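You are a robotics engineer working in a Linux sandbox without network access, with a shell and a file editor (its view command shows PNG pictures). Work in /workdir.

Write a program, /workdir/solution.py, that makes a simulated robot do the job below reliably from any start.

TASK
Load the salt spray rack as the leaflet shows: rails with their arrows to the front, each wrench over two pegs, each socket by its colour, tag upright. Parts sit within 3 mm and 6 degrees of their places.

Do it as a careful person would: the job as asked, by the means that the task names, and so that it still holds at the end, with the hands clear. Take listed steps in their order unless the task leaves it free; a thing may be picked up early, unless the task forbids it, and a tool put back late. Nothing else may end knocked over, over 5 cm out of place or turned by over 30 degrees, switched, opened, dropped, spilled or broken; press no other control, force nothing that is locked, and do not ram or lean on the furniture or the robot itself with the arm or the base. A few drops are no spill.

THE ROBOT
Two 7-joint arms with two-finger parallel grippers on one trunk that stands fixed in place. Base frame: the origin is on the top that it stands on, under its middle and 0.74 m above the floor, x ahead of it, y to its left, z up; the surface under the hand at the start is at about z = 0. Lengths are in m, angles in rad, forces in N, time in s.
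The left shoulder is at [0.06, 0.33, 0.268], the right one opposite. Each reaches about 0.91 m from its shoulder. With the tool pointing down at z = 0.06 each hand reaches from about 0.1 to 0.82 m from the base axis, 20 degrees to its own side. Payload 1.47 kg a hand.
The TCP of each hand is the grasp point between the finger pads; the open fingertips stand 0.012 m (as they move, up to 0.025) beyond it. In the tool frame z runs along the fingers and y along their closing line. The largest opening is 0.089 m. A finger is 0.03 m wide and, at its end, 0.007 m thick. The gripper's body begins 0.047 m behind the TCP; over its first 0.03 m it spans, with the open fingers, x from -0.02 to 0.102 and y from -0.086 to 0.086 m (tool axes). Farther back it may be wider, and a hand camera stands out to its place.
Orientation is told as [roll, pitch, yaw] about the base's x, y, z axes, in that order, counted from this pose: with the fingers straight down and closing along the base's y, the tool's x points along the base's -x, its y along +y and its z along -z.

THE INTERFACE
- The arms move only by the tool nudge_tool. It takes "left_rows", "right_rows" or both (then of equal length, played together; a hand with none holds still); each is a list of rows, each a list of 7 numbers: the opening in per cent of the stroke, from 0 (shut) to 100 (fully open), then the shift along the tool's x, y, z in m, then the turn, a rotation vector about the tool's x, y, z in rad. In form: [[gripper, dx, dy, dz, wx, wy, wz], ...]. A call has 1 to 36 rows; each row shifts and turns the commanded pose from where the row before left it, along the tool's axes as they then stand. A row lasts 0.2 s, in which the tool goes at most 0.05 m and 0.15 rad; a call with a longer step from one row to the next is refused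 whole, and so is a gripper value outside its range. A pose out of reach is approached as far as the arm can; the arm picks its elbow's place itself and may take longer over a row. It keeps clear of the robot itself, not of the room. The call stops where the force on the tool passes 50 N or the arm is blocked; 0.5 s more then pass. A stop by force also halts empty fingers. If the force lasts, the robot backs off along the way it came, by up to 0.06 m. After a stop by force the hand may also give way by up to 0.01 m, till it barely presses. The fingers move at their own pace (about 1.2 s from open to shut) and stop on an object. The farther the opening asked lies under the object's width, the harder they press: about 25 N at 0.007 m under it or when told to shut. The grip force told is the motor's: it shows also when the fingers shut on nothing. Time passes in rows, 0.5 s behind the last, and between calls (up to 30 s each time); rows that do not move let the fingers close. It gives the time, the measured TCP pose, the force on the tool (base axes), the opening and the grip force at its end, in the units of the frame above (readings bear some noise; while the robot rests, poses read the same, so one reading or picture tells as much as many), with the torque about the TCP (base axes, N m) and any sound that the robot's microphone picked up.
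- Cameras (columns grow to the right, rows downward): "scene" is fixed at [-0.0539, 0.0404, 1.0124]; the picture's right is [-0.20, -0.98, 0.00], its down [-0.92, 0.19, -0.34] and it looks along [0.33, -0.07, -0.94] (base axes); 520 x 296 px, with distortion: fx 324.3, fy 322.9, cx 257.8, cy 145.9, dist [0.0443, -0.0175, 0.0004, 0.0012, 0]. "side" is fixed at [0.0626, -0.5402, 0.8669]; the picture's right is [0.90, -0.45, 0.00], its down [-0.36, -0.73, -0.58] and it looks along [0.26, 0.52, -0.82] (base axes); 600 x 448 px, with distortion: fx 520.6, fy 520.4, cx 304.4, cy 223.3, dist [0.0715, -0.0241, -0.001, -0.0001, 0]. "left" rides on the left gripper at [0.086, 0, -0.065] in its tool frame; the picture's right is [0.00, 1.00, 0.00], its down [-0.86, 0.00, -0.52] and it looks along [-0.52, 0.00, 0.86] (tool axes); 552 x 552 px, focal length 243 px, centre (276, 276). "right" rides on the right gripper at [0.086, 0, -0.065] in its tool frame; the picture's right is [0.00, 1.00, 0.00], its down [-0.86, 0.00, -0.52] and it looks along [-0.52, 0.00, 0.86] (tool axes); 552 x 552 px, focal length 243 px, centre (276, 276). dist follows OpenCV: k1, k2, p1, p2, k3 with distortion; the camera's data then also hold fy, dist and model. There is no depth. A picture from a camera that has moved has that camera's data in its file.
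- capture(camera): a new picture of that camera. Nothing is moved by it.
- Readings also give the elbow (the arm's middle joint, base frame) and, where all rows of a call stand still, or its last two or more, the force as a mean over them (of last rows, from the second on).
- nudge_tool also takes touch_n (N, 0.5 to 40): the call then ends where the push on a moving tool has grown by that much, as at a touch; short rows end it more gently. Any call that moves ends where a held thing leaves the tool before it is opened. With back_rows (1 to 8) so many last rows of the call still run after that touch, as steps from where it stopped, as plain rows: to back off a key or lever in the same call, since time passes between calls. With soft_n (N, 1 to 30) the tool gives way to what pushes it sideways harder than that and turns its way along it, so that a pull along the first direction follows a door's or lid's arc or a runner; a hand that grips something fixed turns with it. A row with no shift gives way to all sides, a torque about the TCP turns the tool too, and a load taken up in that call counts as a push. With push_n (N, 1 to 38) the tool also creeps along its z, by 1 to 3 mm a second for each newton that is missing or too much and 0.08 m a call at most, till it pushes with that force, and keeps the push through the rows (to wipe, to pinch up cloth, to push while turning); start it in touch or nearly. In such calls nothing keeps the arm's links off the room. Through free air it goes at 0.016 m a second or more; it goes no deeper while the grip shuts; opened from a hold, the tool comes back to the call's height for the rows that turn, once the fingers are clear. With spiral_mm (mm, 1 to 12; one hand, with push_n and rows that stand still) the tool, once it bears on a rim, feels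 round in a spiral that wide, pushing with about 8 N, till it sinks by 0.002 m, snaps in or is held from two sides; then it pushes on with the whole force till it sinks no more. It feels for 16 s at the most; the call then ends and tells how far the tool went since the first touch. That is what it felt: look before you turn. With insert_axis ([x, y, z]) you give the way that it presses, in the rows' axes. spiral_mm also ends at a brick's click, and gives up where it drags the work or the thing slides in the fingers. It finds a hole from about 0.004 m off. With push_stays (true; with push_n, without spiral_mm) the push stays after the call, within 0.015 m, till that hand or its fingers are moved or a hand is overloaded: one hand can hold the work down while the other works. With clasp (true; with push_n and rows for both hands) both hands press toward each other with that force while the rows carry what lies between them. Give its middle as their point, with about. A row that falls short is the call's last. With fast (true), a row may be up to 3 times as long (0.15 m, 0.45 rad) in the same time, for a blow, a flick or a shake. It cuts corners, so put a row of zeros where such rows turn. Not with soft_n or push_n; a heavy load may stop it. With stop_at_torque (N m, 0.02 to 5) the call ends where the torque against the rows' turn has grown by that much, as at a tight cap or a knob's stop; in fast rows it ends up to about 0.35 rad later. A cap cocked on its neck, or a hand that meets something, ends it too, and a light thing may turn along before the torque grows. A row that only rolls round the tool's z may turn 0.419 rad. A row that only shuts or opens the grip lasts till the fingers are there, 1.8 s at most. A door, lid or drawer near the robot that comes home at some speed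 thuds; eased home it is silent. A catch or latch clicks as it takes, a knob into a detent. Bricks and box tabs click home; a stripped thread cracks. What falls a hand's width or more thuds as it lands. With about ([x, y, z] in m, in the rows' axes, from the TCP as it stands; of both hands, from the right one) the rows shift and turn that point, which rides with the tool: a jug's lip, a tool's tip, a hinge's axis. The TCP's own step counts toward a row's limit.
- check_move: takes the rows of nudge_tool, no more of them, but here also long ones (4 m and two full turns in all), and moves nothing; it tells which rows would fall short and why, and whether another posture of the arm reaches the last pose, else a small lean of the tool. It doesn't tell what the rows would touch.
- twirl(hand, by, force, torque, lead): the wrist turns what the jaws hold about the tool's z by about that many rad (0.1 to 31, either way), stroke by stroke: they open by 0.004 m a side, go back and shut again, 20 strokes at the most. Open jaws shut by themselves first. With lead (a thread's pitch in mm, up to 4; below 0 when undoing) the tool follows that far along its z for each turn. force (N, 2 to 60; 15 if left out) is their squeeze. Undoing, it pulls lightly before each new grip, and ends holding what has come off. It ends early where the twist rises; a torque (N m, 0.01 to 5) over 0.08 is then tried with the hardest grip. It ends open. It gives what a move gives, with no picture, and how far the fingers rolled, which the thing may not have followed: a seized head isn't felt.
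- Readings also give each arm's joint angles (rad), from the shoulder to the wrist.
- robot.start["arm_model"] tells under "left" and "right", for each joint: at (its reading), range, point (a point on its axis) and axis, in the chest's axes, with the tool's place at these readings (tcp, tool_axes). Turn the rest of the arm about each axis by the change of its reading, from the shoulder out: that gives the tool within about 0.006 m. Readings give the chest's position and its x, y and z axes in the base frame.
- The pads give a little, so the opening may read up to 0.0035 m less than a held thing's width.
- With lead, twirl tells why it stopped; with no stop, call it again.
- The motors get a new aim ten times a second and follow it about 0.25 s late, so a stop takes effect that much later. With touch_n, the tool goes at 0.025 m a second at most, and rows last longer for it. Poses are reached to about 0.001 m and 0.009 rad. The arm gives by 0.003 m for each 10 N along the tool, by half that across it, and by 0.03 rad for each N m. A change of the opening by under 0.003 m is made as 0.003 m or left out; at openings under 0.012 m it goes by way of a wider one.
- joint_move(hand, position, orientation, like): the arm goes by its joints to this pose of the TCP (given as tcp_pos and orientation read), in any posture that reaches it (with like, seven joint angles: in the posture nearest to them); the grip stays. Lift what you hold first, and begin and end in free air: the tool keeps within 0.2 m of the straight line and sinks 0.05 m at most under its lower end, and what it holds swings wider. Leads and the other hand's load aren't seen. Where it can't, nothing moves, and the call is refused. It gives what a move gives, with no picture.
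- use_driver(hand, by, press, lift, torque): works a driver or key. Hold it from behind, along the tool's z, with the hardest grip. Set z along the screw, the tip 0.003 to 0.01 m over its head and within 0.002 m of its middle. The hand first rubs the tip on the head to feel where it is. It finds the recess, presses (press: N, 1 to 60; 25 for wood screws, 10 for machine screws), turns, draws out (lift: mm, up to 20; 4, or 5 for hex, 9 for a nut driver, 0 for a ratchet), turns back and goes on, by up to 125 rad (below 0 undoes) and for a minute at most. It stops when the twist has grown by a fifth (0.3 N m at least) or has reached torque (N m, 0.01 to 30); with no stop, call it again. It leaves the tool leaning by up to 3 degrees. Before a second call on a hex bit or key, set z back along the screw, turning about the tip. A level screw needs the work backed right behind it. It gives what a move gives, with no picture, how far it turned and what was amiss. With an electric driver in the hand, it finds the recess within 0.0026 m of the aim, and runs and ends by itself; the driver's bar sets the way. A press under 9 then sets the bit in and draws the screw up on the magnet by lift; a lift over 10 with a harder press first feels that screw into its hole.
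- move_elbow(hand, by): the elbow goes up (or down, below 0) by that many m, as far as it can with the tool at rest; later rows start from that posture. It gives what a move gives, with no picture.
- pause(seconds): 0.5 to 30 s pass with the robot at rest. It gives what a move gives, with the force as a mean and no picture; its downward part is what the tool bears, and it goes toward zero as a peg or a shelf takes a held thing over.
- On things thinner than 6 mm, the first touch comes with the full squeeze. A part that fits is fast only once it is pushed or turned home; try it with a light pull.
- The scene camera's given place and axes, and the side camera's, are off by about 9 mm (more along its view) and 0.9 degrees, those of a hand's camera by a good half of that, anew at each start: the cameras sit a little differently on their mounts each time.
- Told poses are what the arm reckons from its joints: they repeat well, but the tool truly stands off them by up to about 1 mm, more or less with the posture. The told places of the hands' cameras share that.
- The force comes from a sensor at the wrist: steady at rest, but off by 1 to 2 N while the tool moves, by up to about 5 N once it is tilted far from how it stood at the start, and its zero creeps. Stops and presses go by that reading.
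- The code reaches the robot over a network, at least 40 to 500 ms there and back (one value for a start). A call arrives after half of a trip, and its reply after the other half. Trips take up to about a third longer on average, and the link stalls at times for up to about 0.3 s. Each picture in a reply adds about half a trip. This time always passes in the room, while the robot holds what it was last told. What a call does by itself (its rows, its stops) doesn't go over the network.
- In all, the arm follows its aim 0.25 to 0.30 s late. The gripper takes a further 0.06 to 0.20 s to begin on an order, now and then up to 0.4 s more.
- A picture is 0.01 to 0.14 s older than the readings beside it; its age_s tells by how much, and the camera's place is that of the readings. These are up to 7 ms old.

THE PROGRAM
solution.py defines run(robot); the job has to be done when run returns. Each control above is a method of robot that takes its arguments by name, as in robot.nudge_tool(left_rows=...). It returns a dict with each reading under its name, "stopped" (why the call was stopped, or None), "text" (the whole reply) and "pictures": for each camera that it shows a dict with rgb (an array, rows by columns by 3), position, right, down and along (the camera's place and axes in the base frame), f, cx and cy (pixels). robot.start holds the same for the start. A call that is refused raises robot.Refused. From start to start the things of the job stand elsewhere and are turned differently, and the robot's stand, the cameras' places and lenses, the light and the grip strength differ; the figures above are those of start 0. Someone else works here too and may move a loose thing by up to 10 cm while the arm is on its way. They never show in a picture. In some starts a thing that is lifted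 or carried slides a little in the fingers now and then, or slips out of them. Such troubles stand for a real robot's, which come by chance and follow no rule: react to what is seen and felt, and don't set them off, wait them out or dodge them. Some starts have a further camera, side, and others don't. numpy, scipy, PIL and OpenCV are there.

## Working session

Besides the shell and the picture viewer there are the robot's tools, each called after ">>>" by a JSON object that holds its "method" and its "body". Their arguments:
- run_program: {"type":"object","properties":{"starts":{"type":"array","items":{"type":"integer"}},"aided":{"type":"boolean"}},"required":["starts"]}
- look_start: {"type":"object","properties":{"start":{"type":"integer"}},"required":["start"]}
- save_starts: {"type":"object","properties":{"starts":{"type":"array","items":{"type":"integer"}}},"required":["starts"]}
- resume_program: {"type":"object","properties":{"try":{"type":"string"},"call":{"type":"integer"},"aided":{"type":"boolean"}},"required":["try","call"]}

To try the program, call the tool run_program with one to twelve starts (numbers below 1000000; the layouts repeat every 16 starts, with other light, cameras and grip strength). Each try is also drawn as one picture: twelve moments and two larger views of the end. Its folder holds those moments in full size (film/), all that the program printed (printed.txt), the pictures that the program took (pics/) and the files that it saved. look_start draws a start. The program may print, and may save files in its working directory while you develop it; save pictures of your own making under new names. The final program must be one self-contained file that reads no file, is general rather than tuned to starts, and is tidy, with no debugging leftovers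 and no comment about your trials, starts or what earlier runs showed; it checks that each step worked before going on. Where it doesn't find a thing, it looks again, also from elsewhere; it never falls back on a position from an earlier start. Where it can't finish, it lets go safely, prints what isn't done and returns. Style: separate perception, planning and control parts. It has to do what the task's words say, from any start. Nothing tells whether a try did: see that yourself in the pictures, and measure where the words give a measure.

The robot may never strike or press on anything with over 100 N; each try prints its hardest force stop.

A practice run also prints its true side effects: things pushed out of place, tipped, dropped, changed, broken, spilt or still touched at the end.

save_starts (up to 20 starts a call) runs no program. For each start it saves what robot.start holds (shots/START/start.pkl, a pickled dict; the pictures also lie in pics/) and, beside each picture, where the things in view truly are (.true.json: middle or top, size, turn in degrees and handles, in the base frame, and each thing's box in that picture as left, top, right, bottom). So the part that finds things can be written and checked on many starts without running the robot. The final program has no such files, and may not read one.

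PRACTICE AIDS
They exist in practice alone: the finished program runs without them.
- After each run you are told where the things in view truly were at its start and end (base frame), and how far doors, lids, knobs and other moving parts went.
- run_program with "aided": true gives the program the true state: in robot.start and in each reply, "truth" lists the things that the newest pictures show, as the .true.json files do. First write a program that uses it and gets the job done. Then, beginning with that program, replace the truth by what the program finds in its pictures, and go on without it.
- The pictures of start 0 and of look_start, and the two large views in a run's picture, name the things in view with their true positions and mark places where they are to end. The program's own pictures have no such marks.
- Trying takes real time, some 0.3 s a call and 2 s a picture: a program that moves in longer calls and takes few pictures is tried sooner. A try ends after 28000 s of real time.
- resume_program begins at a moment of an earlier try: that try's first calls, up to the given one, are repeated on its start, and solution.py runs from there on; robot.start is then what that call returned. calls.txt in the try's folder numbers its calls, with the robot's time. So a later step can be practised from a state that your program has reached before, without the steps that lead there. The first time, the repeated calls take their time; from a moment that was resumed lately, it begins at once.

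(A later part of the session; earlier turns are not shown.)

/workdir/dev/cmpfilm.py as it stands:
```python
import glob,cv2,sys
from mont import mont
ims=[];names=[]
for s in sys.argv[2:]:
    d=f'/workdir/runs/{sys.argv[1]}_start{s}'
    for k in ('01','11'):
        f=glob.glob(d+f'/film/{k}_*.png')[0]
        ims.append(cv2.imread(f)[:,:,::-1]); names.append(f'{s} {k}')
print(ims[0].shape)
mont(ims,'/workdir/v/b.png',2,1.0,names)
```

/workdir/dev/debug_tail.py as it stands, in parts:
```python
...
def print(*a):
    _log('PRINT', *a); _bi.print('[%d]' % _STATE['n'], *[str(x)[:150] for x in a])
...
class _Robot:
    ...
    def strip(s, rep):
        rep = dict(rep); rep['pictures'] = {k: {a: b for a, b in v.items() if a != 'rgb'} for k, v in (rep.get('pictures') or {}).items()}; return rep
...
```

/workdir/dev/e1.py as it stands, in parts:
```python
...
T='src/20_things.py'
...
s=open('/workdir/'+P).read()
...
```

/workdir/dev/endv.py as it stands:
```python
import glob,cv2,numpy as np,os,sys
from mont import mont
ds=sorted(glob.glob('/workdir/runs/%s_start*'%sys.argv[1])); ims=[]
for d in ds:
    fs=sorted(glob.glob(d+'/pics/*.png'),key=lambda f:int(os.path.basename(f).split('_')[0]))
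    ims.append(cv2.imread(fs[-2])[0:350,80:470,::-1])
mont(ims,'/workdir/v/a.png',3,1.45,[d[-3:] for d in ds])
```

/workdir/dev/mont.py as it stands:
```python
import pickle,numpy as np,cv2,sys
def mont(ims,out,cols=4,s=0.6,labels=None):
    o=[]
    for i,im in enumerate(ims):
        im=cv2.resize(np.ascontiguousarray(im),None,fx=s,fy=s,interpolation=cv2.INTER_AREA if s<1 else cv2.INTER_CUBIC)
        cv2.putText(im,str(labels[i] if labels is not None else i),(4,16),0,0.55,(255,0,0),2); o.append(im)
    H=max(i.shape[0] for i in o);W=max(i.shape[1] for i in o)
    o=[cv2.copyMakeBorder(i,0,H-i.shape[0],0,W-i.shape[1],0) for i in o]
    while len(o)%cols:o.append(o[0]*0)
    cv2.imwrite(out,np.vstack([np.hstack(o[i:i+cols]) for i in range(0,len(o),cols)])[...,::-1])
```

View /workdir/v/b.png

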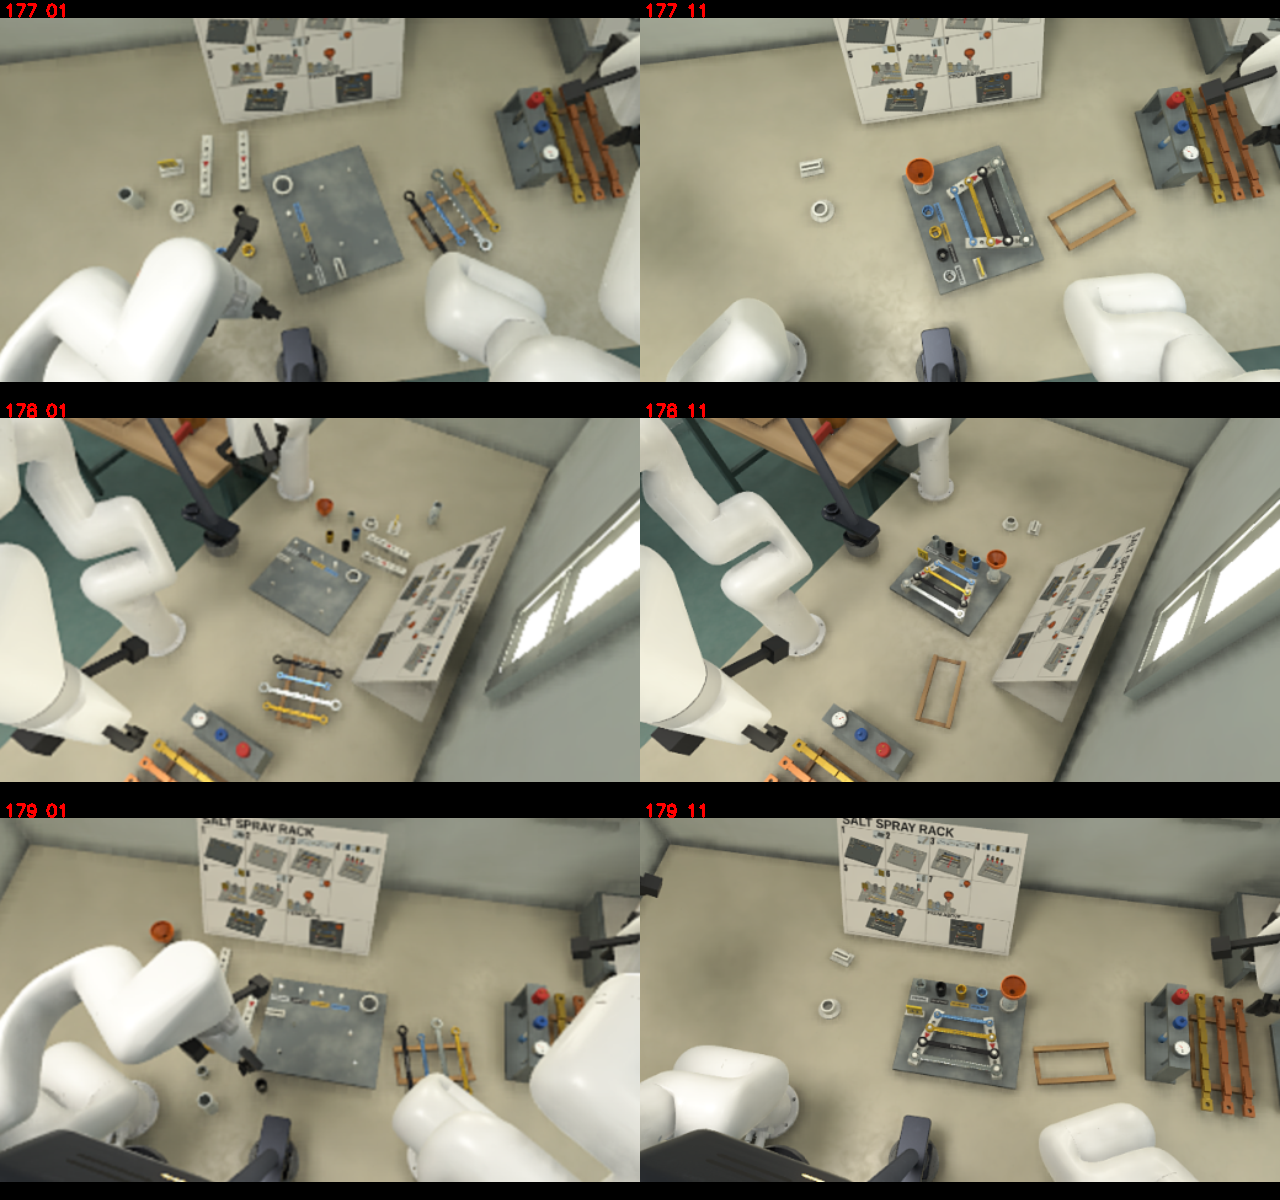

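>>> {"method": "run_program", "body": {"starts": [180,181,182,183,184,185]}}

```text
start 180: the program ran to its end; ended at 720 s after 332 calls; force stops 0; side effects: none; picture: runs/045_start180/film.png
truly, at the start (base frame, m): rack base middle [0.319, -0.079, 0.017], turned -174.0 degrees; peg rail middle [0.559, 0.055, 0.018], turned -62.0 degrees; peg rail middle [0.449, 0.147, 0.018], turned -102.0 degrees; silver ring wrench middle [0.258, -0.359, 0.017], turned 0.0 degrees; silver test socket middle [0.267, 0.177, 0.019], turned -102.0 degrees; black ring wrench middle [0.259, -0.279, 0.017], turned 0.0 degrees; black test socket middle [0.323, 0.087, 0.019], turned -93.0 degrees; gold ring wrench middle [0.258, -0.399, 0.017], turned 0.0 degrees; gold test socket middle [0.266, 0.098, 0.019], turned -127.0 degrees; blue ring wrench middle [0.259, -0.319, 0.017], turned 0.0 degrees; blue test socket middle [0.322, 0.136, 0.019], turned 3.0 degrees; collector tube middle [0.091, 0.143, 0.038], turned -17.0 degrees; fog funnel middle [0.17, 0.15, 0.023], turned -23.0 degrees; batch tag middle [0.49, 0.23, 0.029], turned -61.0 degrees; stem thermometer middle [0.337, -0.55, 0.069], turned -90.0 degrees; air pipe middle [0.395, -0.55, 0.077], turned -90.0 degrees
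truly, at the end (base frame, m): rack base middle [0.319, -0.079, 0.017], turned -174.0 degrees; peg rail middle [0.241, -0.051, 0.032], turned -158.0 degrees; peg rail middle [0.389, -0.036, 0.032], turned 170.0 degrees; silver ring wrench middle [0.31, 0.009, 0.041], turned -175.0 degrees; silver test socket middle [0.439, -0.152, 0.033], turned -114.0 degrees; black ring wrench middle [0.314, -0.026, 0.04], turned -175.0 degrees; black test socket middle [0.392, -0.157, 0.033], turned -121.0 degrees; gold ring wrench middle [0.316, -0.061, 0.04], turned -174.0 degrees; gold test socket middle [0.344, -0.161, 0.033], turned -111.0 degrees; blue ring wrench middle [0.32, -0.096, 0.04], turned -175.0 degrees; blue test socket middle [0.296, -0.166, 0.033], turned 6.0 degrees; collector tube middle [0.23, -0.167, 0.052], turned 4.0 degrees; fog funnel middle [0.23, -0.167, 0.096], turned -17.0 degrees; batch tag middle [0.434, -0.088, 0.037], turned 6.0 degrees; stem thermometer middle [0.337, -0.55, 0.069], turned -90.0 degrees; air pipe middle [0.395, -0.55, 0.077], turned -90.0 degrees
Trying again: the part has slipped out of the right hand.
The rack is loaded.

start 181: the program ran to its end; ended at 632 s after 326 calls; force stops 0; side effects: none; picture: runs/045_start181/film.png
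truly, at the start (base frame, m): rack base middle [0.246, -0.094, 0.017], turned 1.0 degrees; peg rail middle [0.429, 0.075, 0.018], turned -100.0 degrees; peg rail middle [0.366, 0.142, 0.018], turned -79.0 degrees; silver ring wrench middle [0.345, -0.352, 0.017], turned 4.0 degrees; silver test socket middle [0.231, 0.082, 0.019], turned 5.0 degrees; black ring wrench middle [0.34, -0.272, 0.017], turned 4.0 degrees; black test socket middle [0.433, -0.036, 0.019], turned -108.0 degrees; gold ring wrench middle [0.347, -0.392, 0.017], turned 4.0 degrees; gold test socket middle [0.312, 0.084, 0.019], turned -35.0 degrees; blue ring wrench middle [0.342, -0.312, 0.017], turned 4.0 degrees; blue test socket middle [0.447, 0.018, 0.019], turned -120.0 degrees; collector tube middle [0.285, 0.263, 0.038], turned 34.0 degrees; fog funnel middle [0.115, 0.153, 0.023], turned -93.0 degrees; batch tag middle [0.546, 0.219, 0.029], turned -116.0 degrees; stem thermometer middle [0.337, -0.55, 0.069], turned -90.0 degrees; air pipe middle [0.395, -0.55, 0.077], turned -90.0 degrees
truly, at the end (base frame, m): rack base middle [0.246, -0.094, 0.017], turned 1.0 degrees; peg rail middle [0.323, -0.128, 0.032], turned 17.0 degrees; peg rail middle [0.172, -0.132, 0.032], turned -15.0 degrees; silver ring wrench middle [0.248, -0.182, 0.041], turned 1.0 degrees; silver test socket middle [0.133, -0.012, 0.033], turned 1.0 degrees; black ring wrench middle [0.248, -0.147, 0.04], turned 1.0 degrees; black test socket middle [0.181, -0.011, 0.033], turned -120.0 degrees; gold ring wrench middle [0.247, -0.113, 0.04], turned 2.0 degrees; gold test socket middle [0.229, -0.009, 0.033], turned 2.0 degrees; blue ring wrench middle [0.247, -0.078, 0.04], turned 2.0 degrees; blue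 test socket middle [0.276, -0.008, 0.033], turned -120.0 degrees; collector tube middle [0.343, -0.014, 0.052], turned 36.0 degrees; fog funnel middle [0.344, -0.015, 0.096], turned -92.0 degrees; batch tag middle [0.132, -0.077, 0.037], turned -178.0 degrees; stem thermometer middle [0.337, -0.55, 0.069], turned -90.0 degrees; air pipe middle [0.395, -0.55, 0.077], turned -90.0 degrees
Trying again: the black socket is no longer where it was.
The rack is loaded.

start 182: the program ran to its end; ended at 623 s after 331 calls; force stops 0; side effects: none; picture: runs/045_start182/film.png
truly, at the start (base frame, m): rack base middle [0.415, 0.002, 0.017], turned -97.0 degrees; peg rail middle [0.483, 0.186, 0.018], turned -88.0 degrees; peg rail middle [0.408, 0.245, 0.018], turned -76.0 degrees; silver ring wrench middle [0.378, -0.284, 0.017], turned -6.0 degrees; silver test socket middle [0.215, 0.203, 0.019], turned -169.0 degrees; black ring wrench middle [0.387, -0.204, 0.017], turned -6.0 degrees; black test socket middle [0.246, 0.089, 0.019], turned -74.0 degrees; gold ring wrench middle [0.374, -0.323, 0.017], turned -6.0 degrees; gold test socket middle [0.282, 0.2, 0.019], turned -88.0 degrees; blue ring wrench middle [0.382, -0.244, 0.017], turned -6.0 degrees; blue test socket middle [0.286, 0.256, 0.019], turned -76.0 degrees; collector tube middle [0.113, 0.016, 0.038], turned -98.0 degrees; fog funnel middle [0.436, 0.334, 0.023], turned 79.0 degrees; batch tag middle [0.52, 0.261, 0.029], turned -67.0 degrees; wrench rest middle [0.38, -0.264, 0.007], turned -96.0 degrees; stem thermometer middle [0.337, -0.45, 0.069], turned -90.0 degrees
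truly, at the end (base frame, m): rack base middle [0.415, 0.002, 0.017], turned -97.0 degrees; peg rail middle [0.389, 0.081, 0.032], turned -113.0 degrees; peg rail middle [0.371, -0.068, 0.032], turned -81.0 degrees; silver ring wrench middle [0.327, 0.013, 0.041], turned -97.0 degrees; silver test socket middle [0.513, 0.102, 0.033], turned -152.0 degrees; black ring wrench middle [0.362, 0.008, 0.04], turned -97.0 degrees; black test socket middle [0.508, 0.055, 0.033], turned -89.0 degrees; gold ring wrench middle [0.397, 0.005, 0.04], turned -97.0 degrees; gold test socket middle [0.502, 0.007, 0.033], turned -94.0 degrees; blue ring wrench middle [0.432, 0.001, 0.04], turned -97.0 degrees; blue test socket middle [0.496, -0.04, 0.033], turned -90.0 degrees; collector tube middle [0.481, -0.105, 0.052], turned -133.0 degrees; fog funnel middle [0.481, -0.106, 0.096], turned 72.0 degrees; batch tag middle [0.449, 0.111, 0.037], turned -98.0 degrees; stem thermometer middle [0.337, -0.45, 0.069], turned -90.0 degrees; air pipe middle [0.395, -0.45, 0.077], turned -90.0 degrees
Trying again: the part has slipped out of the right hand.
The rack is loaded.

start 183: the program ran to its end; ended at 749 s after 334 calls; force stops 0; side effects: none; picture: runs/045_start183/film.png
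truly, at the start (base frame, m): rack base middle [0.342, 0.012, 0.017], turned 175.0 degrees; peg rail middle [0.459, 0.192, 0.018], turned -86.0 degrees; peg rail middle [0.45, 0.24, 0.018], turned -90.0 degrees; silver ring wrench middle [0.295, -0.264, 0.017], turned -10.0 degrees; silver test socket middle [0.21, 0.197, 0.019], turned 123.0 degrees; black ring wrench middle [0.31, -0.186, 0.017], turned -10.0 degrees; black test socket middle [0.345, 0.196, 0.019], turned -98.0 degrees; gold ring wrench middle [0.288, -0.304, 0.017], turned -10.0 degrees; gold test socket middle [0.274, 0.213, 0.019], turned -60.0 degrees; blue ring wrench middle [0.303, -0.225, 0.017], turned -10.0 degrees; blue test socket middle [0.343, 0.252, 0.019], turned -87.0 degrees; collector tube middle [0.546, 0.416, 0.038], turned 129.0 degrees; fog funnel middle [0.55, 0.31, 0.023], turned -11.0 degrees; batch tag middle [0.463, 0.343, 0.029], turned -91.0 degrees; wrench rest middle [0.299, -0.245, 0.007], turned -100.0 degrees; immersion heater middle [0.453, -0.45, 0.08], turned -90.0 degrees
truly, at the end (base frame, m): rack base middle [0.341, 0.012, 0.017], turned 174.0 degrees; peg rail middle [0.42, 0.04, 0.032], turned 159.0 degrees; peg rail middle [0.271, 0.054, 0.032], turned -169.0 degrees; silver ring wrench middle [0.351, 0.099, 0.041], turned 175.0 degrees; silver test socket middle [0.446, -0.084, 0.033], turned 55.0 degrees; black ring wrench middle [0.347, 0.064, 0.04], turned 174.0 degrees; black test socket middle [0.398, -0.079, 0.033], turned -65.0 degrees; gold ring wrench middle [0.344, 0.03, 0.04], turned 175.0 degrees; gold test socket middle [0.35, -0.075, 0.033], turned -73.0 degrees; blue ring wrench middle [0.341, -0.006, 0.04], turned 175.0 degrees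; blue test socket middle [0.301, -0.069, 0.033], turned -58.0 degrees; collector tube middle [0.237, -0.057, 0.052], turned 94.0 degrees; fog funnel middle [0.238, -0.058, 0.096], turned -32.0 degrees; batch tag middle [0.452, -0.02, 0.037], turned -5.0 degrees; stem thermometer middle [0.337, -0.45, 0.069], turned -90.0 degrees; air pipe middle [0.395, -0.45, 0.077], turned -90.0 degrees
Trying again: the fingers did not close on the black socket.
The rack is loaded.

start 184: the program ran to its end; ended at 642 s after 335 calls; force stops 0; side effects: none; picture: runs/045_start184/film.png
truly, at the start (base frame, m): rack base middle [0.325, -0.05, 0.017], turned -90.0 degrees; peg rail middle [0.4, 0.135, 0.018], turned -90.0 degrees; peg rail middle [0.431, 0.185, 0.018], turned -92.0 degrees; silver ring wrench middle [0.346, -0.334, 0.017], turned -23.0 degrees; silver test socket middle [0.173, 0.165, 0.019], turned -84.0 degrees; black ring wrench middle [0.377, -0.26, 0.017], turned -23.0 degrees; black test socket middle [0.284, 0.144, 0.019], turned -113.0 degrees; gold ring wrench middle [0.33, -0.371, 0.017], turned -23.0 degrees; gold test socket middle [0.227, 0.171, 0.019], turned -84.0 degrees; blue ring wrench middle [0.362, -0.297, 0.017], turned -23.0 degrees; blue test socket middle [0.27, 0.205, 0.019], turned -86.0 degrees; collector tube middle [0.051, 0.192, 0.038], turned 39.0 degrees; fog funnel middle [0.188, 0.296, 0.023], turned 120.0 degrees; batch tag middle [0.46, 0.297, 0.029], turned -112.0 degrees; immersion heater middle [0.403, -0.5, 0.08], turned -90.0 degrees; wrench rest middle [0.354, -0.315, 0.007], turned -113.0 degrees
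truly, at the end (base frame, m): rack base middle [0.325, -0.05, 0.017], turned -90.0 degrees; peg rail middle [0.29, 0.025, 0.032], turned -106.0 degrees; peg rail middle [0.29, -0.125, 0.032], turned -74.0 degrees; silver ring wrench middle [0.238, -0.05, 0.041], turned -90.0 degrees; silver test socket middle [0.41, 0.063, 0.033], turned -23.0 degrees; black ring wrench middle [0.272, -0.051, 0.04], turned -90.0 degrees; black test socket middle [0.41, 0.015, 0.033], turned -90.0 degrees; gold ring wrench middle [0.307, -0.049, 0.04], turned -90.0 degrees; gold test socket middle [0.409, -0.034, 0.033], turned -97.0 degrees; blue ring wrench middle [0.342, -0.05, 0.04], turned -90.0 degrees; blue test socket middle [0.41, -0.081, 0.033], turned -91.0 degrees; collector tube middle [0.403, -0.149, 0.052], turned -11.0 degrees; fog funnel middle [0.404, -0.148, 0.096], turned 150.0 degrees; batch tag middle [0.345, 0.063, 0.037], turned -91.0 degrees; stem thermometer middle [0.287, -0.5, 0.069], turned -90.0 degrees; air pipe middle [0.345, -0.5, 0.077], turned -90.0 degrees
Trying again: the part has slipped out of the right hand.
The rack is loaded.

start 185: the program ran to its end; ended at 786 s after 356 calls; force stops 0; side effects: none; picture: runs/045_start185/film.png
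truly, at the start (base frame, m): rack base middle [0.265, -0.042, 0.017], turned -93.0 degrees; peg rail middle [0.384, 0.147, 0.018], turned -88.0 degrees; peg rail middle [0.399, 0.2, 0.018], turned -86.0 degrees; silver ring wrench middle [0.262, -0.318, 0.017], turned -3.0 degrees; silver test socket middle [0.099, 0.062, 0.019], turned -99.0 degrees; black ring wrench middle [0.267, -0.238, 0.017], turned -3.0 degrees; black test socket middle [0.282, 0.147, 0.019], turned -106.0 degrees; gold ring wrench middle [0.26, -0.358, 0.017], turned -3.0 degrees; gold test socket middle [0.188, 0.163, 0.019], turned -61.0 degrees; blue ring wrench middle [0.265, -0.278, 0.017], turned -3.0 degrees; blue test socket middle [0.29, 0.198, 0.019], turned 179.0 degrees; collector tube middle [0.322, 0.374, 0.038], turned 95.0 degrees; fog funnel middle [0.195, 0.292, 0.023], turned 133.0 degrees; batch tag middle [0.378, 0.302, 0.029], turned -82.0 degrees; leaflet middle [0.542, -0.112, 0.133], turned -92.0 degrees; wrench rest middle [0.264, -0.298, 0.007], turned -93.0 degrees
truly, at the end (base frame, m): rack base middle [0.265, -0.042, 0.017], turned -93.0 degrees; peg rail middle [0.234, 0.035, 0.032], turned -109.0 degrees; peg rail middle [0.226, -0.115, 0.032], turned -77.0 degrees; silver ring wrench middle [0.178, -0.036, 0.041], turned -93.0 degrees; silver test socket middle [0.357, 0.065, 0.033], turned -87.0 degrees; black ring wrench middle [0.213, -0.04, 0.04], turned -93.0 degrees; black test socket middle [0.355, 0.018, 0.033], turned -97.0 degrees; gold ring wrench middle [0.248, -0.042, 0.04], turned -93.0 degrees; gold test socket middle [0.351, -0.03, 0.033], turned -97.0 degrees; blue ring wrench middle [0.283, -0.044, 0.04], turned -93.0 degrees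; blue test socket middle [0.349, -0.078, 0.033], turned 152.0 degrees; collector tube middle [0.338, -0.144, 0.052], turned 122.0 degrees; fog funnel middle [0.338, -0.144, 0.096], turned 144.0 degrees; batch tag middle [0.292, 0.069, 0.037], turned -93.0 degrees; stem thermometer middle [0.287, -0.5, 0.069], turned -90.0 degrees; air pipe middle [0.345, -0.5, 0.077], turned -90.0 degrees
Trying again: the rail is no longer where it was.
Trying again: the silver wrench is not as it was in the hand.
The rack is loaded.
```

```bash
cd /workdir/dev; cat > ends045.txt <<'EOF'
180; .319 -.079 -174; .241 -.051 .032 -158; .389 -.036 .032 170; .31 .009 .041 -175; .439 -.152 .033 0; .314 -.026 .04 -175; .392 -.157 .033 0; .316 -.061 .04 -174; .344 -.161 .033 0; .32 -.096 .04 -175; .296 -.166 .033 0; .23 -.167 .052 0; .23 -.167 .096 0; .434 -.088 .037 6
181; .246 -.094 1; .323 -.128 .032 17; .172 -.132 .032 -15; .248 -.182 .041 1; .133 -.012 .033 0; .248 -.147 .04 1; .181 -.011 .033 0; .247 -.113 .04 2; .229 -.009 .033 0; .247 -.078 .04 2; .276 -.008 .033 0; .343 -.014 .052 0; .344 -.015 .096 0; .132 -.077 .037 -178
182; .415 .002 -97; .389 .081 .032 -113; .371 -.068 .032 -81; .327 .013 .041 -97; .513 .102 .033 0; .362 .008 .04 -97; .508 .055 .033 0; .397 .005 .04 -97; .502 .007 .033 0; .432 .001 .04 -97; .496 -.04 .033 0; .481 -.105 .052 0; .481 -.106 .096 0; .449 .111 .037 -98
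183; .341 .012 174.5; .42 .04 .032 159; .271 .054 .032 -169; .351 .099 .041 175; .446 -.084 .033 0; .347 .064 .04 174; .398 -.079 .033 0; .344 .03 .04 175; .35 -.075 .033 0; .341 -.006 .04 175; .301 -.069 .033 0; .237 -.057 .052 0; .238 -.058 .096 0; .452 -.02 .037 -5
184; .325 -.05 -90; .29 .025 .032 -106; .29 -.125 .032 -74; .238 -.05 .041 -90; .41 .063 .033 0; .272 -.051 .04 -90; .41 .015 .033 0; .307 -.049 .04 -90; .409 -.034 .033 0; .342 -.05 .04 -90; .41 -.081 .033 0; .403 -.149 .052 0; .404 -.148 .096 0; .345 .063 .037 -91
185; .265 -.042 -93; .234 .035 .032 -109; .226 -.115 .032 -77; .178 -.036 .041 -93; .357 .065 .033 0; .213 -.04 .04 -93; .355 .018 .033 0; .248 -.042 .04 -93; .351 -.03 .033 0; .283 -.044 .04 -93; .349 -.078 .033 0; .338 -.144 .052 0; .338 -.144 .096 0; .292 .069 .037 -93
EOF
export OMP_NUM_THREADS=1; python3 final_meas.py ends045.txt; sed 's/174.5;/174;/' ends045.txt > /tmp/e.txt; python3 final_meas.py /tmp/e.txt | grep 183; python3 endv.py 045; sed -i 's/,2,1.0,names/,4,0.7,names/' cmpfilm.py; python3 cmpfilm.py 045 180 181 182 183 184 185
```

```text
180 worst offset 1.1 mm (gold wrench), turn 1.0 deg (silver wrench), height 0.7 mm (silver wrench)
181 worst offset 1.7 mm (blue wrench), turn 1.0 deg (tag), height 0.7 mm (silver wrench)
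182 worst offset 1.1 mm (blue wrench), turn 1.0 deg (tag), height 0.7 mm (silver wrench)
183 worst offset 2.7 mm (funnel), turn 0.6 deg (rail), height 0.7 mm (silver wrench)
184 worst offset 1.2 mm (gold socket), turn 1.0 deg (tag), height 0.7 mm (silver wrench)
185 worst offset 1.7 mm (silver wrench), turn 0.1 deg (rail), height 0.7 mm (silver wrench)
183 worst offset 3.7 mm (funnel), turn 1.1 deg (rail), height 0.7 mm (silver wrench)
(400, 640, 3)
```

View /workdir/v/a.png

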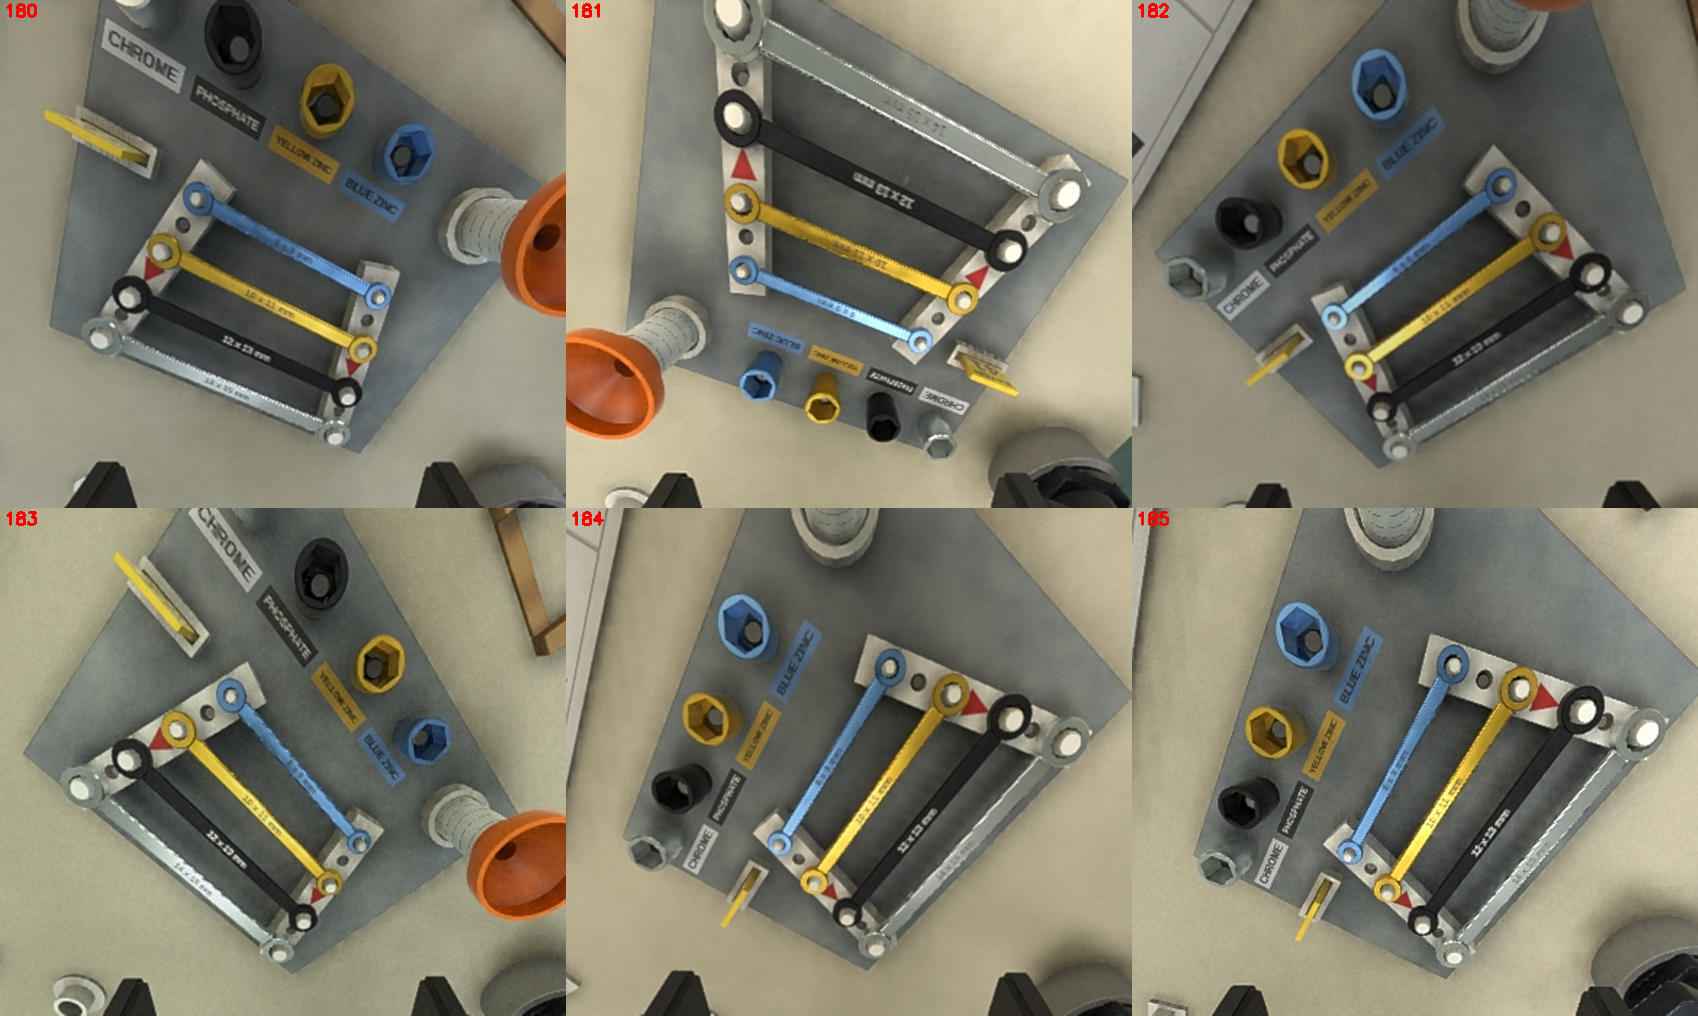

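View /workdir/v/b.png

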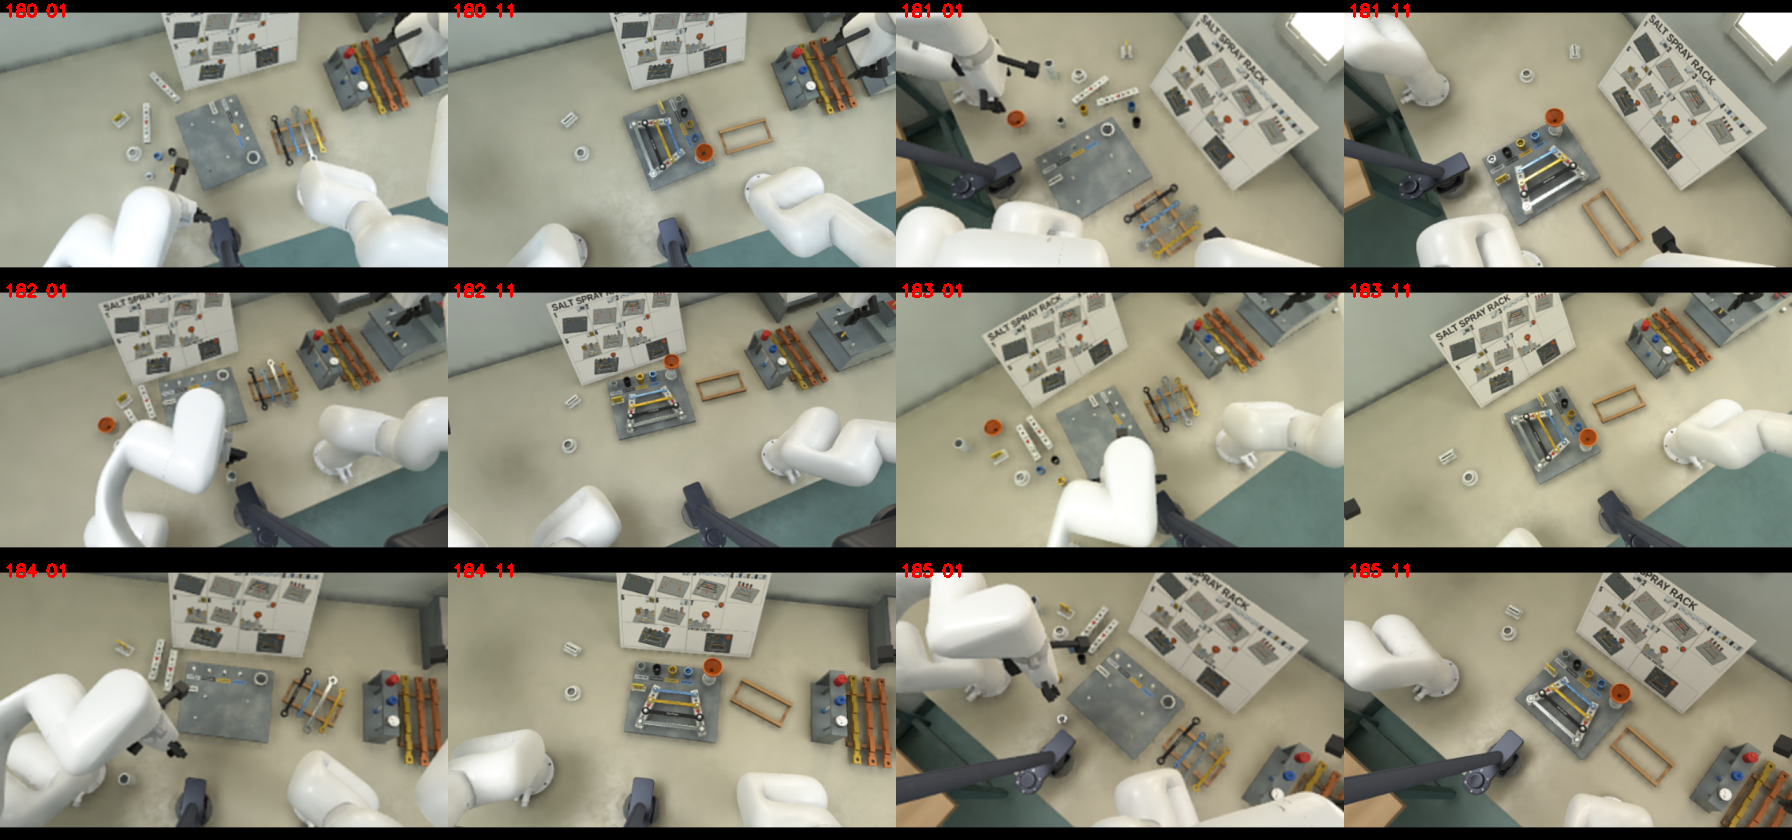

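```bash
cd /workdir/dev; export OMP_NUM_THREADS=1; cat > fit183.py <<'EOF'
import numpy as np
# rejection sampling over the rounding of all told values; rack pose from told values plus seated parts' turns
rng=np.random.default_rng(0)
c=np.cos(np.radians(15.9))
P=dict(rail1=((.42,.04),(-75.2,-35.55)),rail2=((.271,.054),(75.2,-35.55)),
 s0=((.446,-.084),(-112,85.2)),s1=((.398,-.079),(-64,85.2)),s2=((.35,-.075),(-16,85.2)),s3=((.301,-.069),(32,85.2)),tag=((.452,-.02),(-113.3,20.1)),
 w0=((.351,.099),(0,-35.55-54.6*c)),w1=((.347,.064),(0,-35.55-18.2*c)),w2=((.344,.03),(0,-35.55+18.25*c)),w3=((.341,-.006),(0,-35.55+54.7*c)))
A=np.array([v[1] for v in P.values()]);B=np.array([v[0] for v in P.values()])*1000
a,b=A-A.mean(0),B-B.mean(0)
th=np.arctan2((a[:,0]*b[:,1]-a[:,1]*b[:,0]).sum(),(a*b).sum())
R=np.array([[np.cos(th),-np.sin(th)],[np.sin(th),np.cos(th)]]);t=B.mean(0)-R@A.mean(0)
print('rack from the 11 other parts',t,np.degrees(th),'rms',np.sqrt(((A@R.T+t-B)**2).sum(1).mean()))
for n,p in (('tube',(237,-57)),('funnel',(238,-58))):
    print(n,R.T@(np.array(p)-t)-(98.2,78.3))
EOF
python3 fit183.py; ls ../runs/045_start183; ls ../runs/045_start183/pics | tail -8; ls ../shots | tr '\n' ' '; cat ../runs/045_start183/printed.txt; grep -h "^\(7\|23\|39\|55\|71\|87\|103\|119\|135\|151\|167\);" ends*.txt
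```

```text
rack from the 11 other parts [342.12773352  11.60763014] 174.4054744895663 rms 0.7461373814013992
tube [-0.26142683  0.22950499]
funnel [-1.35415135  1.1272539 ]
calls.txt
film
film.png
pics
printed.txt
solution.py
371_left.json
371_left.png
373_left.json
373_left.png
375_left.json
375_left.png
377_left.json
377_left.png
0 1 10 100003 1003 11 12 13 14 15 16 17 18 19 2 3 35 4 5 51 6 7 8 9 Trying again: the fingers did not close on the black socket.
The rack is loaded.
151; .342 .012 175; .271 .054 .032 -170; .42 .04 .032 159; .351 .099 .041 175; .447 -.083 .033 0; .348 .065 .04 175; .399 -.078 .033 0; .344 .03 .04 174; .352 -.074 .033 0; .342 -.005 .04 175; .303 -.069 .033 0; .238 -.058 .052 0; .238 -.059 .096 0; .453 -.019 .037 -5
167; .342 .012 175; .421 .04 .032 159; .271 .054 .032 -169; .351 .099 .041 175; .447 -.083 .033 0; .348 .065 .04 175; .399 -.078 .033 0; .345 .03 .04 174; .352 -.075 .033 0; .343 -.005 .04 174; .304 -.07 .033 0; .238 -.058 .052 0; .239 -.058 .096 0; .452 -.019 .037 -5
```

View /workdir/runs/045_start183/film.png

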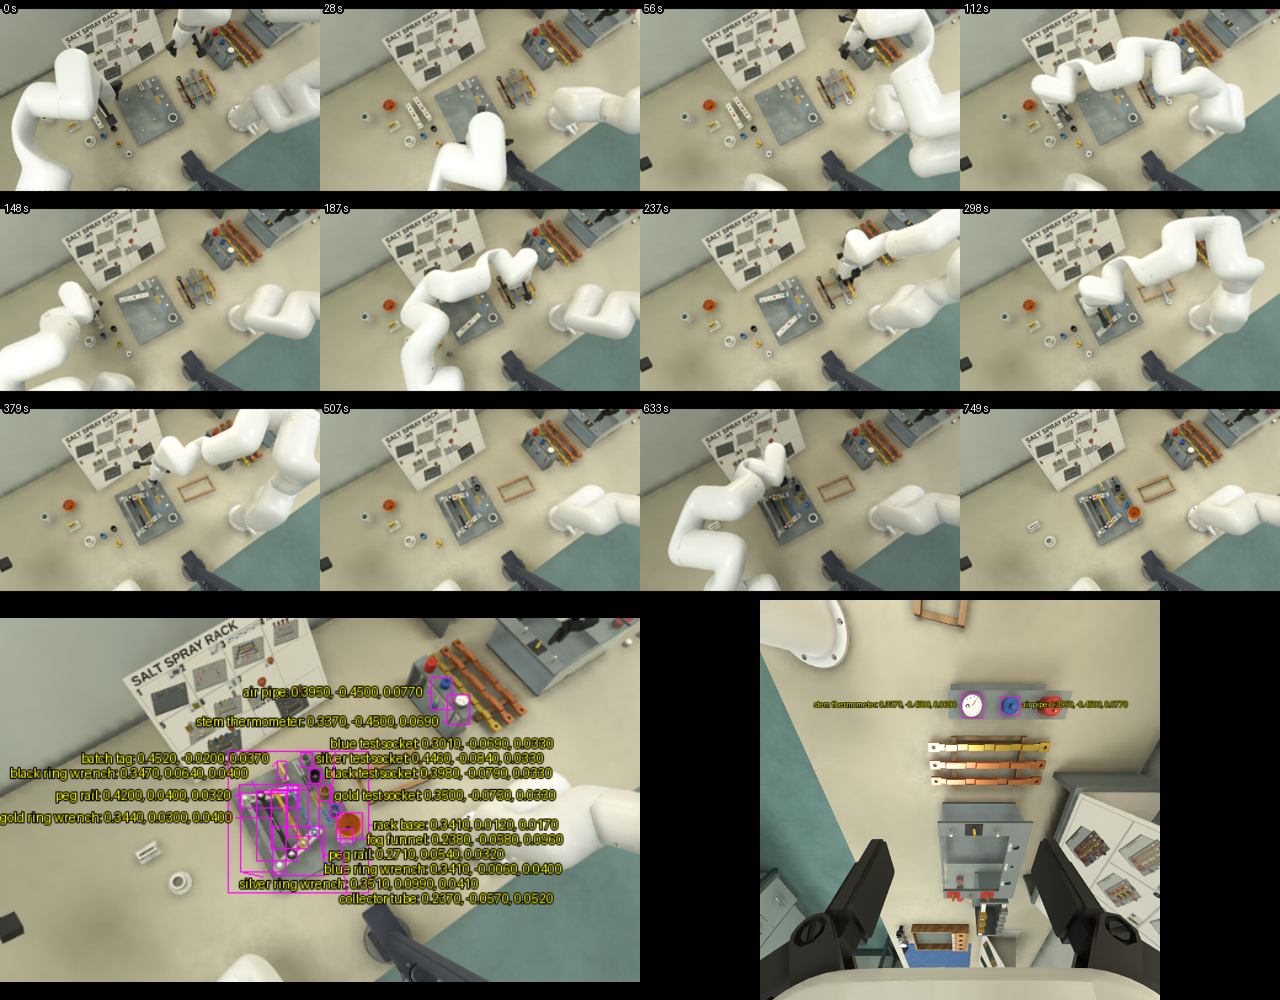

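```bash
cd /workdir/dev; export OMP_NUM_THREADS=1; cat > nominal.py <<'EOF'
import numpy as np,glob
T=[];F=[]
for f in glob.glob('ends*.txt'):
  for line in open(f):
    if not line.strip(): continue
    try: p=[[float(v) for v in s.split()] for s in line.split(';')]
    except ValueError: continue
    if len(p)!=15: continue
    r=p[1];a=np.radians(r[2]);R=np.array([[np.cos(a),np.sin(a)],[-np.sin(a),np.cos(a)]])
    t,fu=[R@(np.array(q[:2])-r[:2])*1000 for q in p[12:14]]
    if np.linalg.norm(fu-(98,78))<8: T.append(t);F.append(fu)
T,F=np.array(T),np.array(F)
print(len(T),'tube',T.mean(0),T.std(0),'funnel',F.mean(0),F.std(0),'funnel-tube',np.percentile(np.linalg.norm(F-T,axis=1),[50,90,100]))
# start 183: every true state that rounds to the told values, with the turn held to the fit
rng=np.random.default_rng(0);n=200000
u=lambda *v:np.array(v)+rng.uniform(-.5,.5,(n,len(v)))
rack=u(341,12);fu=u(238,-58);tu=u(237,-57);a=np.radians(rng.uniform(174.25,174.5,n))
loc=lambda p:np.c_[(p-rack)[:,0]*np.cos(a)+(p-rack)[:,1]*np.sin(a),-(p-rack)[:,0]*np.sin(a)+(p-rack)[:,1]*np.cos(a)]
dt=np.linalg.norm(loc(tu)-T.mean(0),axis=1);df=np.linalg.norm(loc(fu)-T.mean(0),axis=1)
print('all',np.percentile(df,[5,50,95]))
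k=dt<1;print('tube within 1 mm',k.mean(),np.percentile(df[k],[5,50,95]),(df[k]>3).mean())
EOF
python3 nominal.py; grep -n "TUBE\|COLLAR\|FUNNEL" ../solution.py | head -20; awk '{print substr($0,1,150)}' ../runs/045_start183/calls.txt | sed -n 150,235p
```

```text
59 tube [98.27238025 78.25045966] [0.58357112 0.72243685] funnel [98.31425282 78.25096853] [0.90028209 0.86066014] funnel-tube [1.         1.41421356 1.41421356]
all [2.33542526 3.06243298 3.76790224]
tube within 1 mm 0.051475 [2.02320795 2.58835748 3.12807162] 0.11374453618261292
507:TUBE = Kind('tube', tube_shape(), 0, tumbles=OVER, two_ended=True,
510:FUNNEL = Kind('funnel', funnel_shape(), 0, tumbles=((62.4, 0, 0), *OVER),
538:    return steps + [step('', TAG, *SLOT, PLATE, 12), step('', TUBE, *RING, PLATE, 16),
539:                    step('', FUNNEL, *RING, 74, 15)]
1294:        if step.kind is FUNNEL:
1295:            tube = self.of_kind(TUBE)[0]
150 337.4 s capture
151 341.4 s nudge_tool
152 341.7 s capture
153 346.5 s nudge_tool
154 347.9 s nudge_tool
155 349.8 s nudge_tool
156 351.6 s nudge_tool
157 351.8 s capture
158 353.2 s check_move
159 357.0 s nudge_tool
160 357.2 s capture
161 361.2 s nudge_tool
162 361.4 s capture
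163 364.0 s nudge_tool
164 365.9 s nudge_tool
165 367.5 s nudge_tool
166 367.7 s capture
167 369.7 s nudge_tool
168 371.4 s nudge_tool
169 375.0 s nudge_tool
170 375.3 s capture
171 379.3 s nudge_tool
172 379.5 s capture
173 384.7 s nudge_tool
174 386.1 s nudge_tool
175 388.0 s nudge_tool
176 389.8 s nudge_tool
177 390.1 s capture
178 391.1 s check_move
179 395.3 s nudge_tool
180 395.5 s capture
181 399.2 s nudge_tool
182 399.5 s capture
183 402.0 s nudge_tool
184 404.0 s nudge_tool
185 405.8 s nudge_tool
186 407.3 s nudge_tool
187 409.9 s nudge_tool
188 414.9 s nudge_tool
189 415.1 s capture
190 419.9 s nudge_tool
191 420.1 s capture
192 424.8 s nudge_tool
193 425.1 s capture
194 435.8 s nudge_tool
195 436.0 s capture
196 443.0 s nudge_tool
197 443.2 s capture
198 450.0 s check_move
199 453.4 s nudge_tool
200 453.6 s capture
201 457.4 s nudge_tool
202 457.6 s capture
203 460.1 s nudge_tool
204 462.1 s nudge_tool
205 463.7 s nudge_tool
206 463.9 s capture
207 465.9 s nudge_tool
208 467.6 s nudge_tool
209 470.6 s nudge_tool
210 470.9 s capture
211 474.8 s nudge_tool
212 475.0 s capture
213 480.5 s nudge_tool
214 481.9 s nudge_tool
215 483.8 s nudge_tool
216 485.6 s nudge_tool
217 485.8 s capture
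218 489.6 s nudge_tool
219 489.8 s capture
220 496.7 s nudge_tool
221 497.0 s capture
222 506.9 s nudge_tool
223 507.2 s check_move
224 512.0 s nudge_tool
225 512.3 s capture
226 516.0 s nudge_tool
227 516.2 s capture
228 518.8 s nudge_tool
229 520.7 s nudge_tool
230 522.3 s nudge_tool
231 522.5 s capture
232 524.5 s nudge_tool
233 526.3 s nudge_tool
234 529.6 s nudge_tool
235 529.9 s capture
```

```bash
cd /workdir/dev; export OMP_NUM_THREADS=1; grep -n -A12 "^def tube_shape\|^def funnel_shape\|^def rack_shape" ../solution.py | head -70; grep -n "^RING\|RING =" ../solution.py; ls ../runs/045_start183/pics/*.png | xargs -n1 basename | tr '\n' ' '
```

```text
266:def rack_shape():
267-    shape = Shape('slate', spacing=3.5, grain=7)
268-    shape.box(0, 0, 0, 13.6, 275.3, 231.6)
269-    plate = shape.hulls.pop()           # only its sides are closed to a search, for things may lie on it
270-    shape.hulls += [plate[[k, (k + 1) % 4, k + 4, (k + 1) % 4 + 4]] for k in range(4)]
271-    shape.colour, shape.spacing, shape.grain = 'white', 2.0, 3.0
272-    for (x, y), colour in zip(SOCKET_PEGS, ('white', 'black', 'gold', 'blue')):
273-        peg(shape, x, y, PLATE, 34, 5.5)
274-        shape.scrape(x, LABEL_Y, PLATE, 44, 14)
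275-        label = shape.rectangle(x, LABEL_Y, 14.3, 42, 12)
276-        shape.patch(label, colour, 4)
277-        shape.hulls.append(label * MM)
278-    for side, (x, y) in itertools.product((-1, 1), ((65.2, -0.45), (85.2, -70.65))):
--
329:def tube_shape():
330-    shape = Shape('white', spacing=2.0)
331-    shape.lathe(0, 0, [(0, 15), (75, 15)], bore=11.85)
332-    shape.circle(0, 0, 75, 11.85)
333-    normals = [turn(angle * DEG * Z) @ X for angle in range(0, 360, 6)]
334-    shape.print = np.array([((15 * normal + 66 * Z) * MM, normal) for normal in normals])
335-    return shape
336-
337-
338:def funnel_shape():
339-    shape = Shape('orange', spacing=2.0)
340-    shape.lathe(0, 0, [(0, 9.5), (1.5, 11), (15, 11)], bore=11, rims=(0,))
341-    shape.lathe(0, 0, [(15, 17.7), (20, 17.7), (34, 28), (46, 28)], bore=25.4, rims=(-1,))
342-    shape.circle(0, 0, 46, 25.4)
343-    return shape
344-
345-
346-def tag_holder_shape():
347-    shape = Shape('white')
348-    shape.box(0, 0, 0, 5.7, 52, 36)
349-    shape.box(0, 0, 5.7, 18, 44, 16)
350-    return shape
254:RING, SLOT = (98.2, 78.3), (-113.3, 20.1)
000_left.png 000_right.png 000_scene.png 000_side.png 007_left.png 010_left.png 012_left.png 015_left.png 017_left.png 020_left.png 023_left.png 025_left.png 028_left.png 032_right.png 035_right.png 037_right.png 040_right.png 042_right.png 049_right.png 051_right.png 056_right.png 062_right.png 064_right.png 070_right.png 075_left.png 078_left.png 082_left.png 087_left.png 090_left.png 096_left.png 099_left.png 102_left.png 106_left.png 111_left.png 114_left.png 119_left.png 124_right.png 126_right.png 131_right.png 136_right.png 138_right.png 144_right.png 147_right.png 149_right.png 154_right.png 158_right.png 161_right.png 166_right.png 170_right.png 172_right.png 176_right.png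 181_right.png 183_right.png 188_right.png 192_right.png 194_right.png 198_right.png 202_right.png 205_right.png 210_right.png 213_right.png 216_right.png 223_right.png 225_right.png 228_right.png 230_right.png 232_right.png 236_right.png 238_right.png 242_right.png 246_right.png 249_right.png 254_right.png 256_right.png 258_right.png 263_left.png 265_left.png 269_left.png 273_left.png 276_left.png 282_left.png 285_left.png 287_left.png 292_left.png 296_left.png 298_left.png 306_left.png 309_left.png 311_left.png 315_left.png 319_left.png 320_left.png 323_left.png 328_left.png 331_left.png 333_left.png 337_left.png 342_left.png 344_left.png 350_left.png 353_left.png 355_left.png 359_left.png 364_left.png 366_left.png 371_left.png 373_left.png 375_left.png 377_left.png 
```

```bash
cd /workdir/dev; export OMP_NUM_THREADS=1; sed -n 278,292p ../solution.py; python3 - <<'EOF'
import cv2
from mont import mont
d='/workdir/runs/045_start183/pics/'
n=['205_right','210_right','213_right','216_right','223_right','225_right','228_right','230_right']
mont([cv2.imread(d+k+'.png')[:,:,::-1] for k in n],'/workdir/v/a.png',4,0.8,n)
n=['371_left','373_left','375_left','377_left']
mont([cv2.imread(d+k+'.png')[:,:,::-1] for k in n],'/workdir/v/b.png',2,1.3,n)
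EOF
```

```text
    for side, (x, y) in itertools.product((-1, 1), ((65.2, -0.45), (85.2, -70.65))):
        peg(shape, side * x, y, PLATE, 30, 4.0)
    shape.lathe(*RING, [(PLATE, 21), (30, 21)], bore=16.7)
    shape.circle(*RING, 30, 16.7)
    shape.box(*SLOT, PLATE, 26, 44, 16)
    shape.rectangle(*SLOT, 26, 38.1, 7.3)
    shape.scrape(*SLOT, 26, 39, 8)
    return shape


def rail_shape():
    shape = Shape('white')
    shape.box(0, 0, 0, 22, 22, 140)
    for y, radius in RAIL_PEGS.values():
        peg(shape, 0, y, 22, 36, radius)
```

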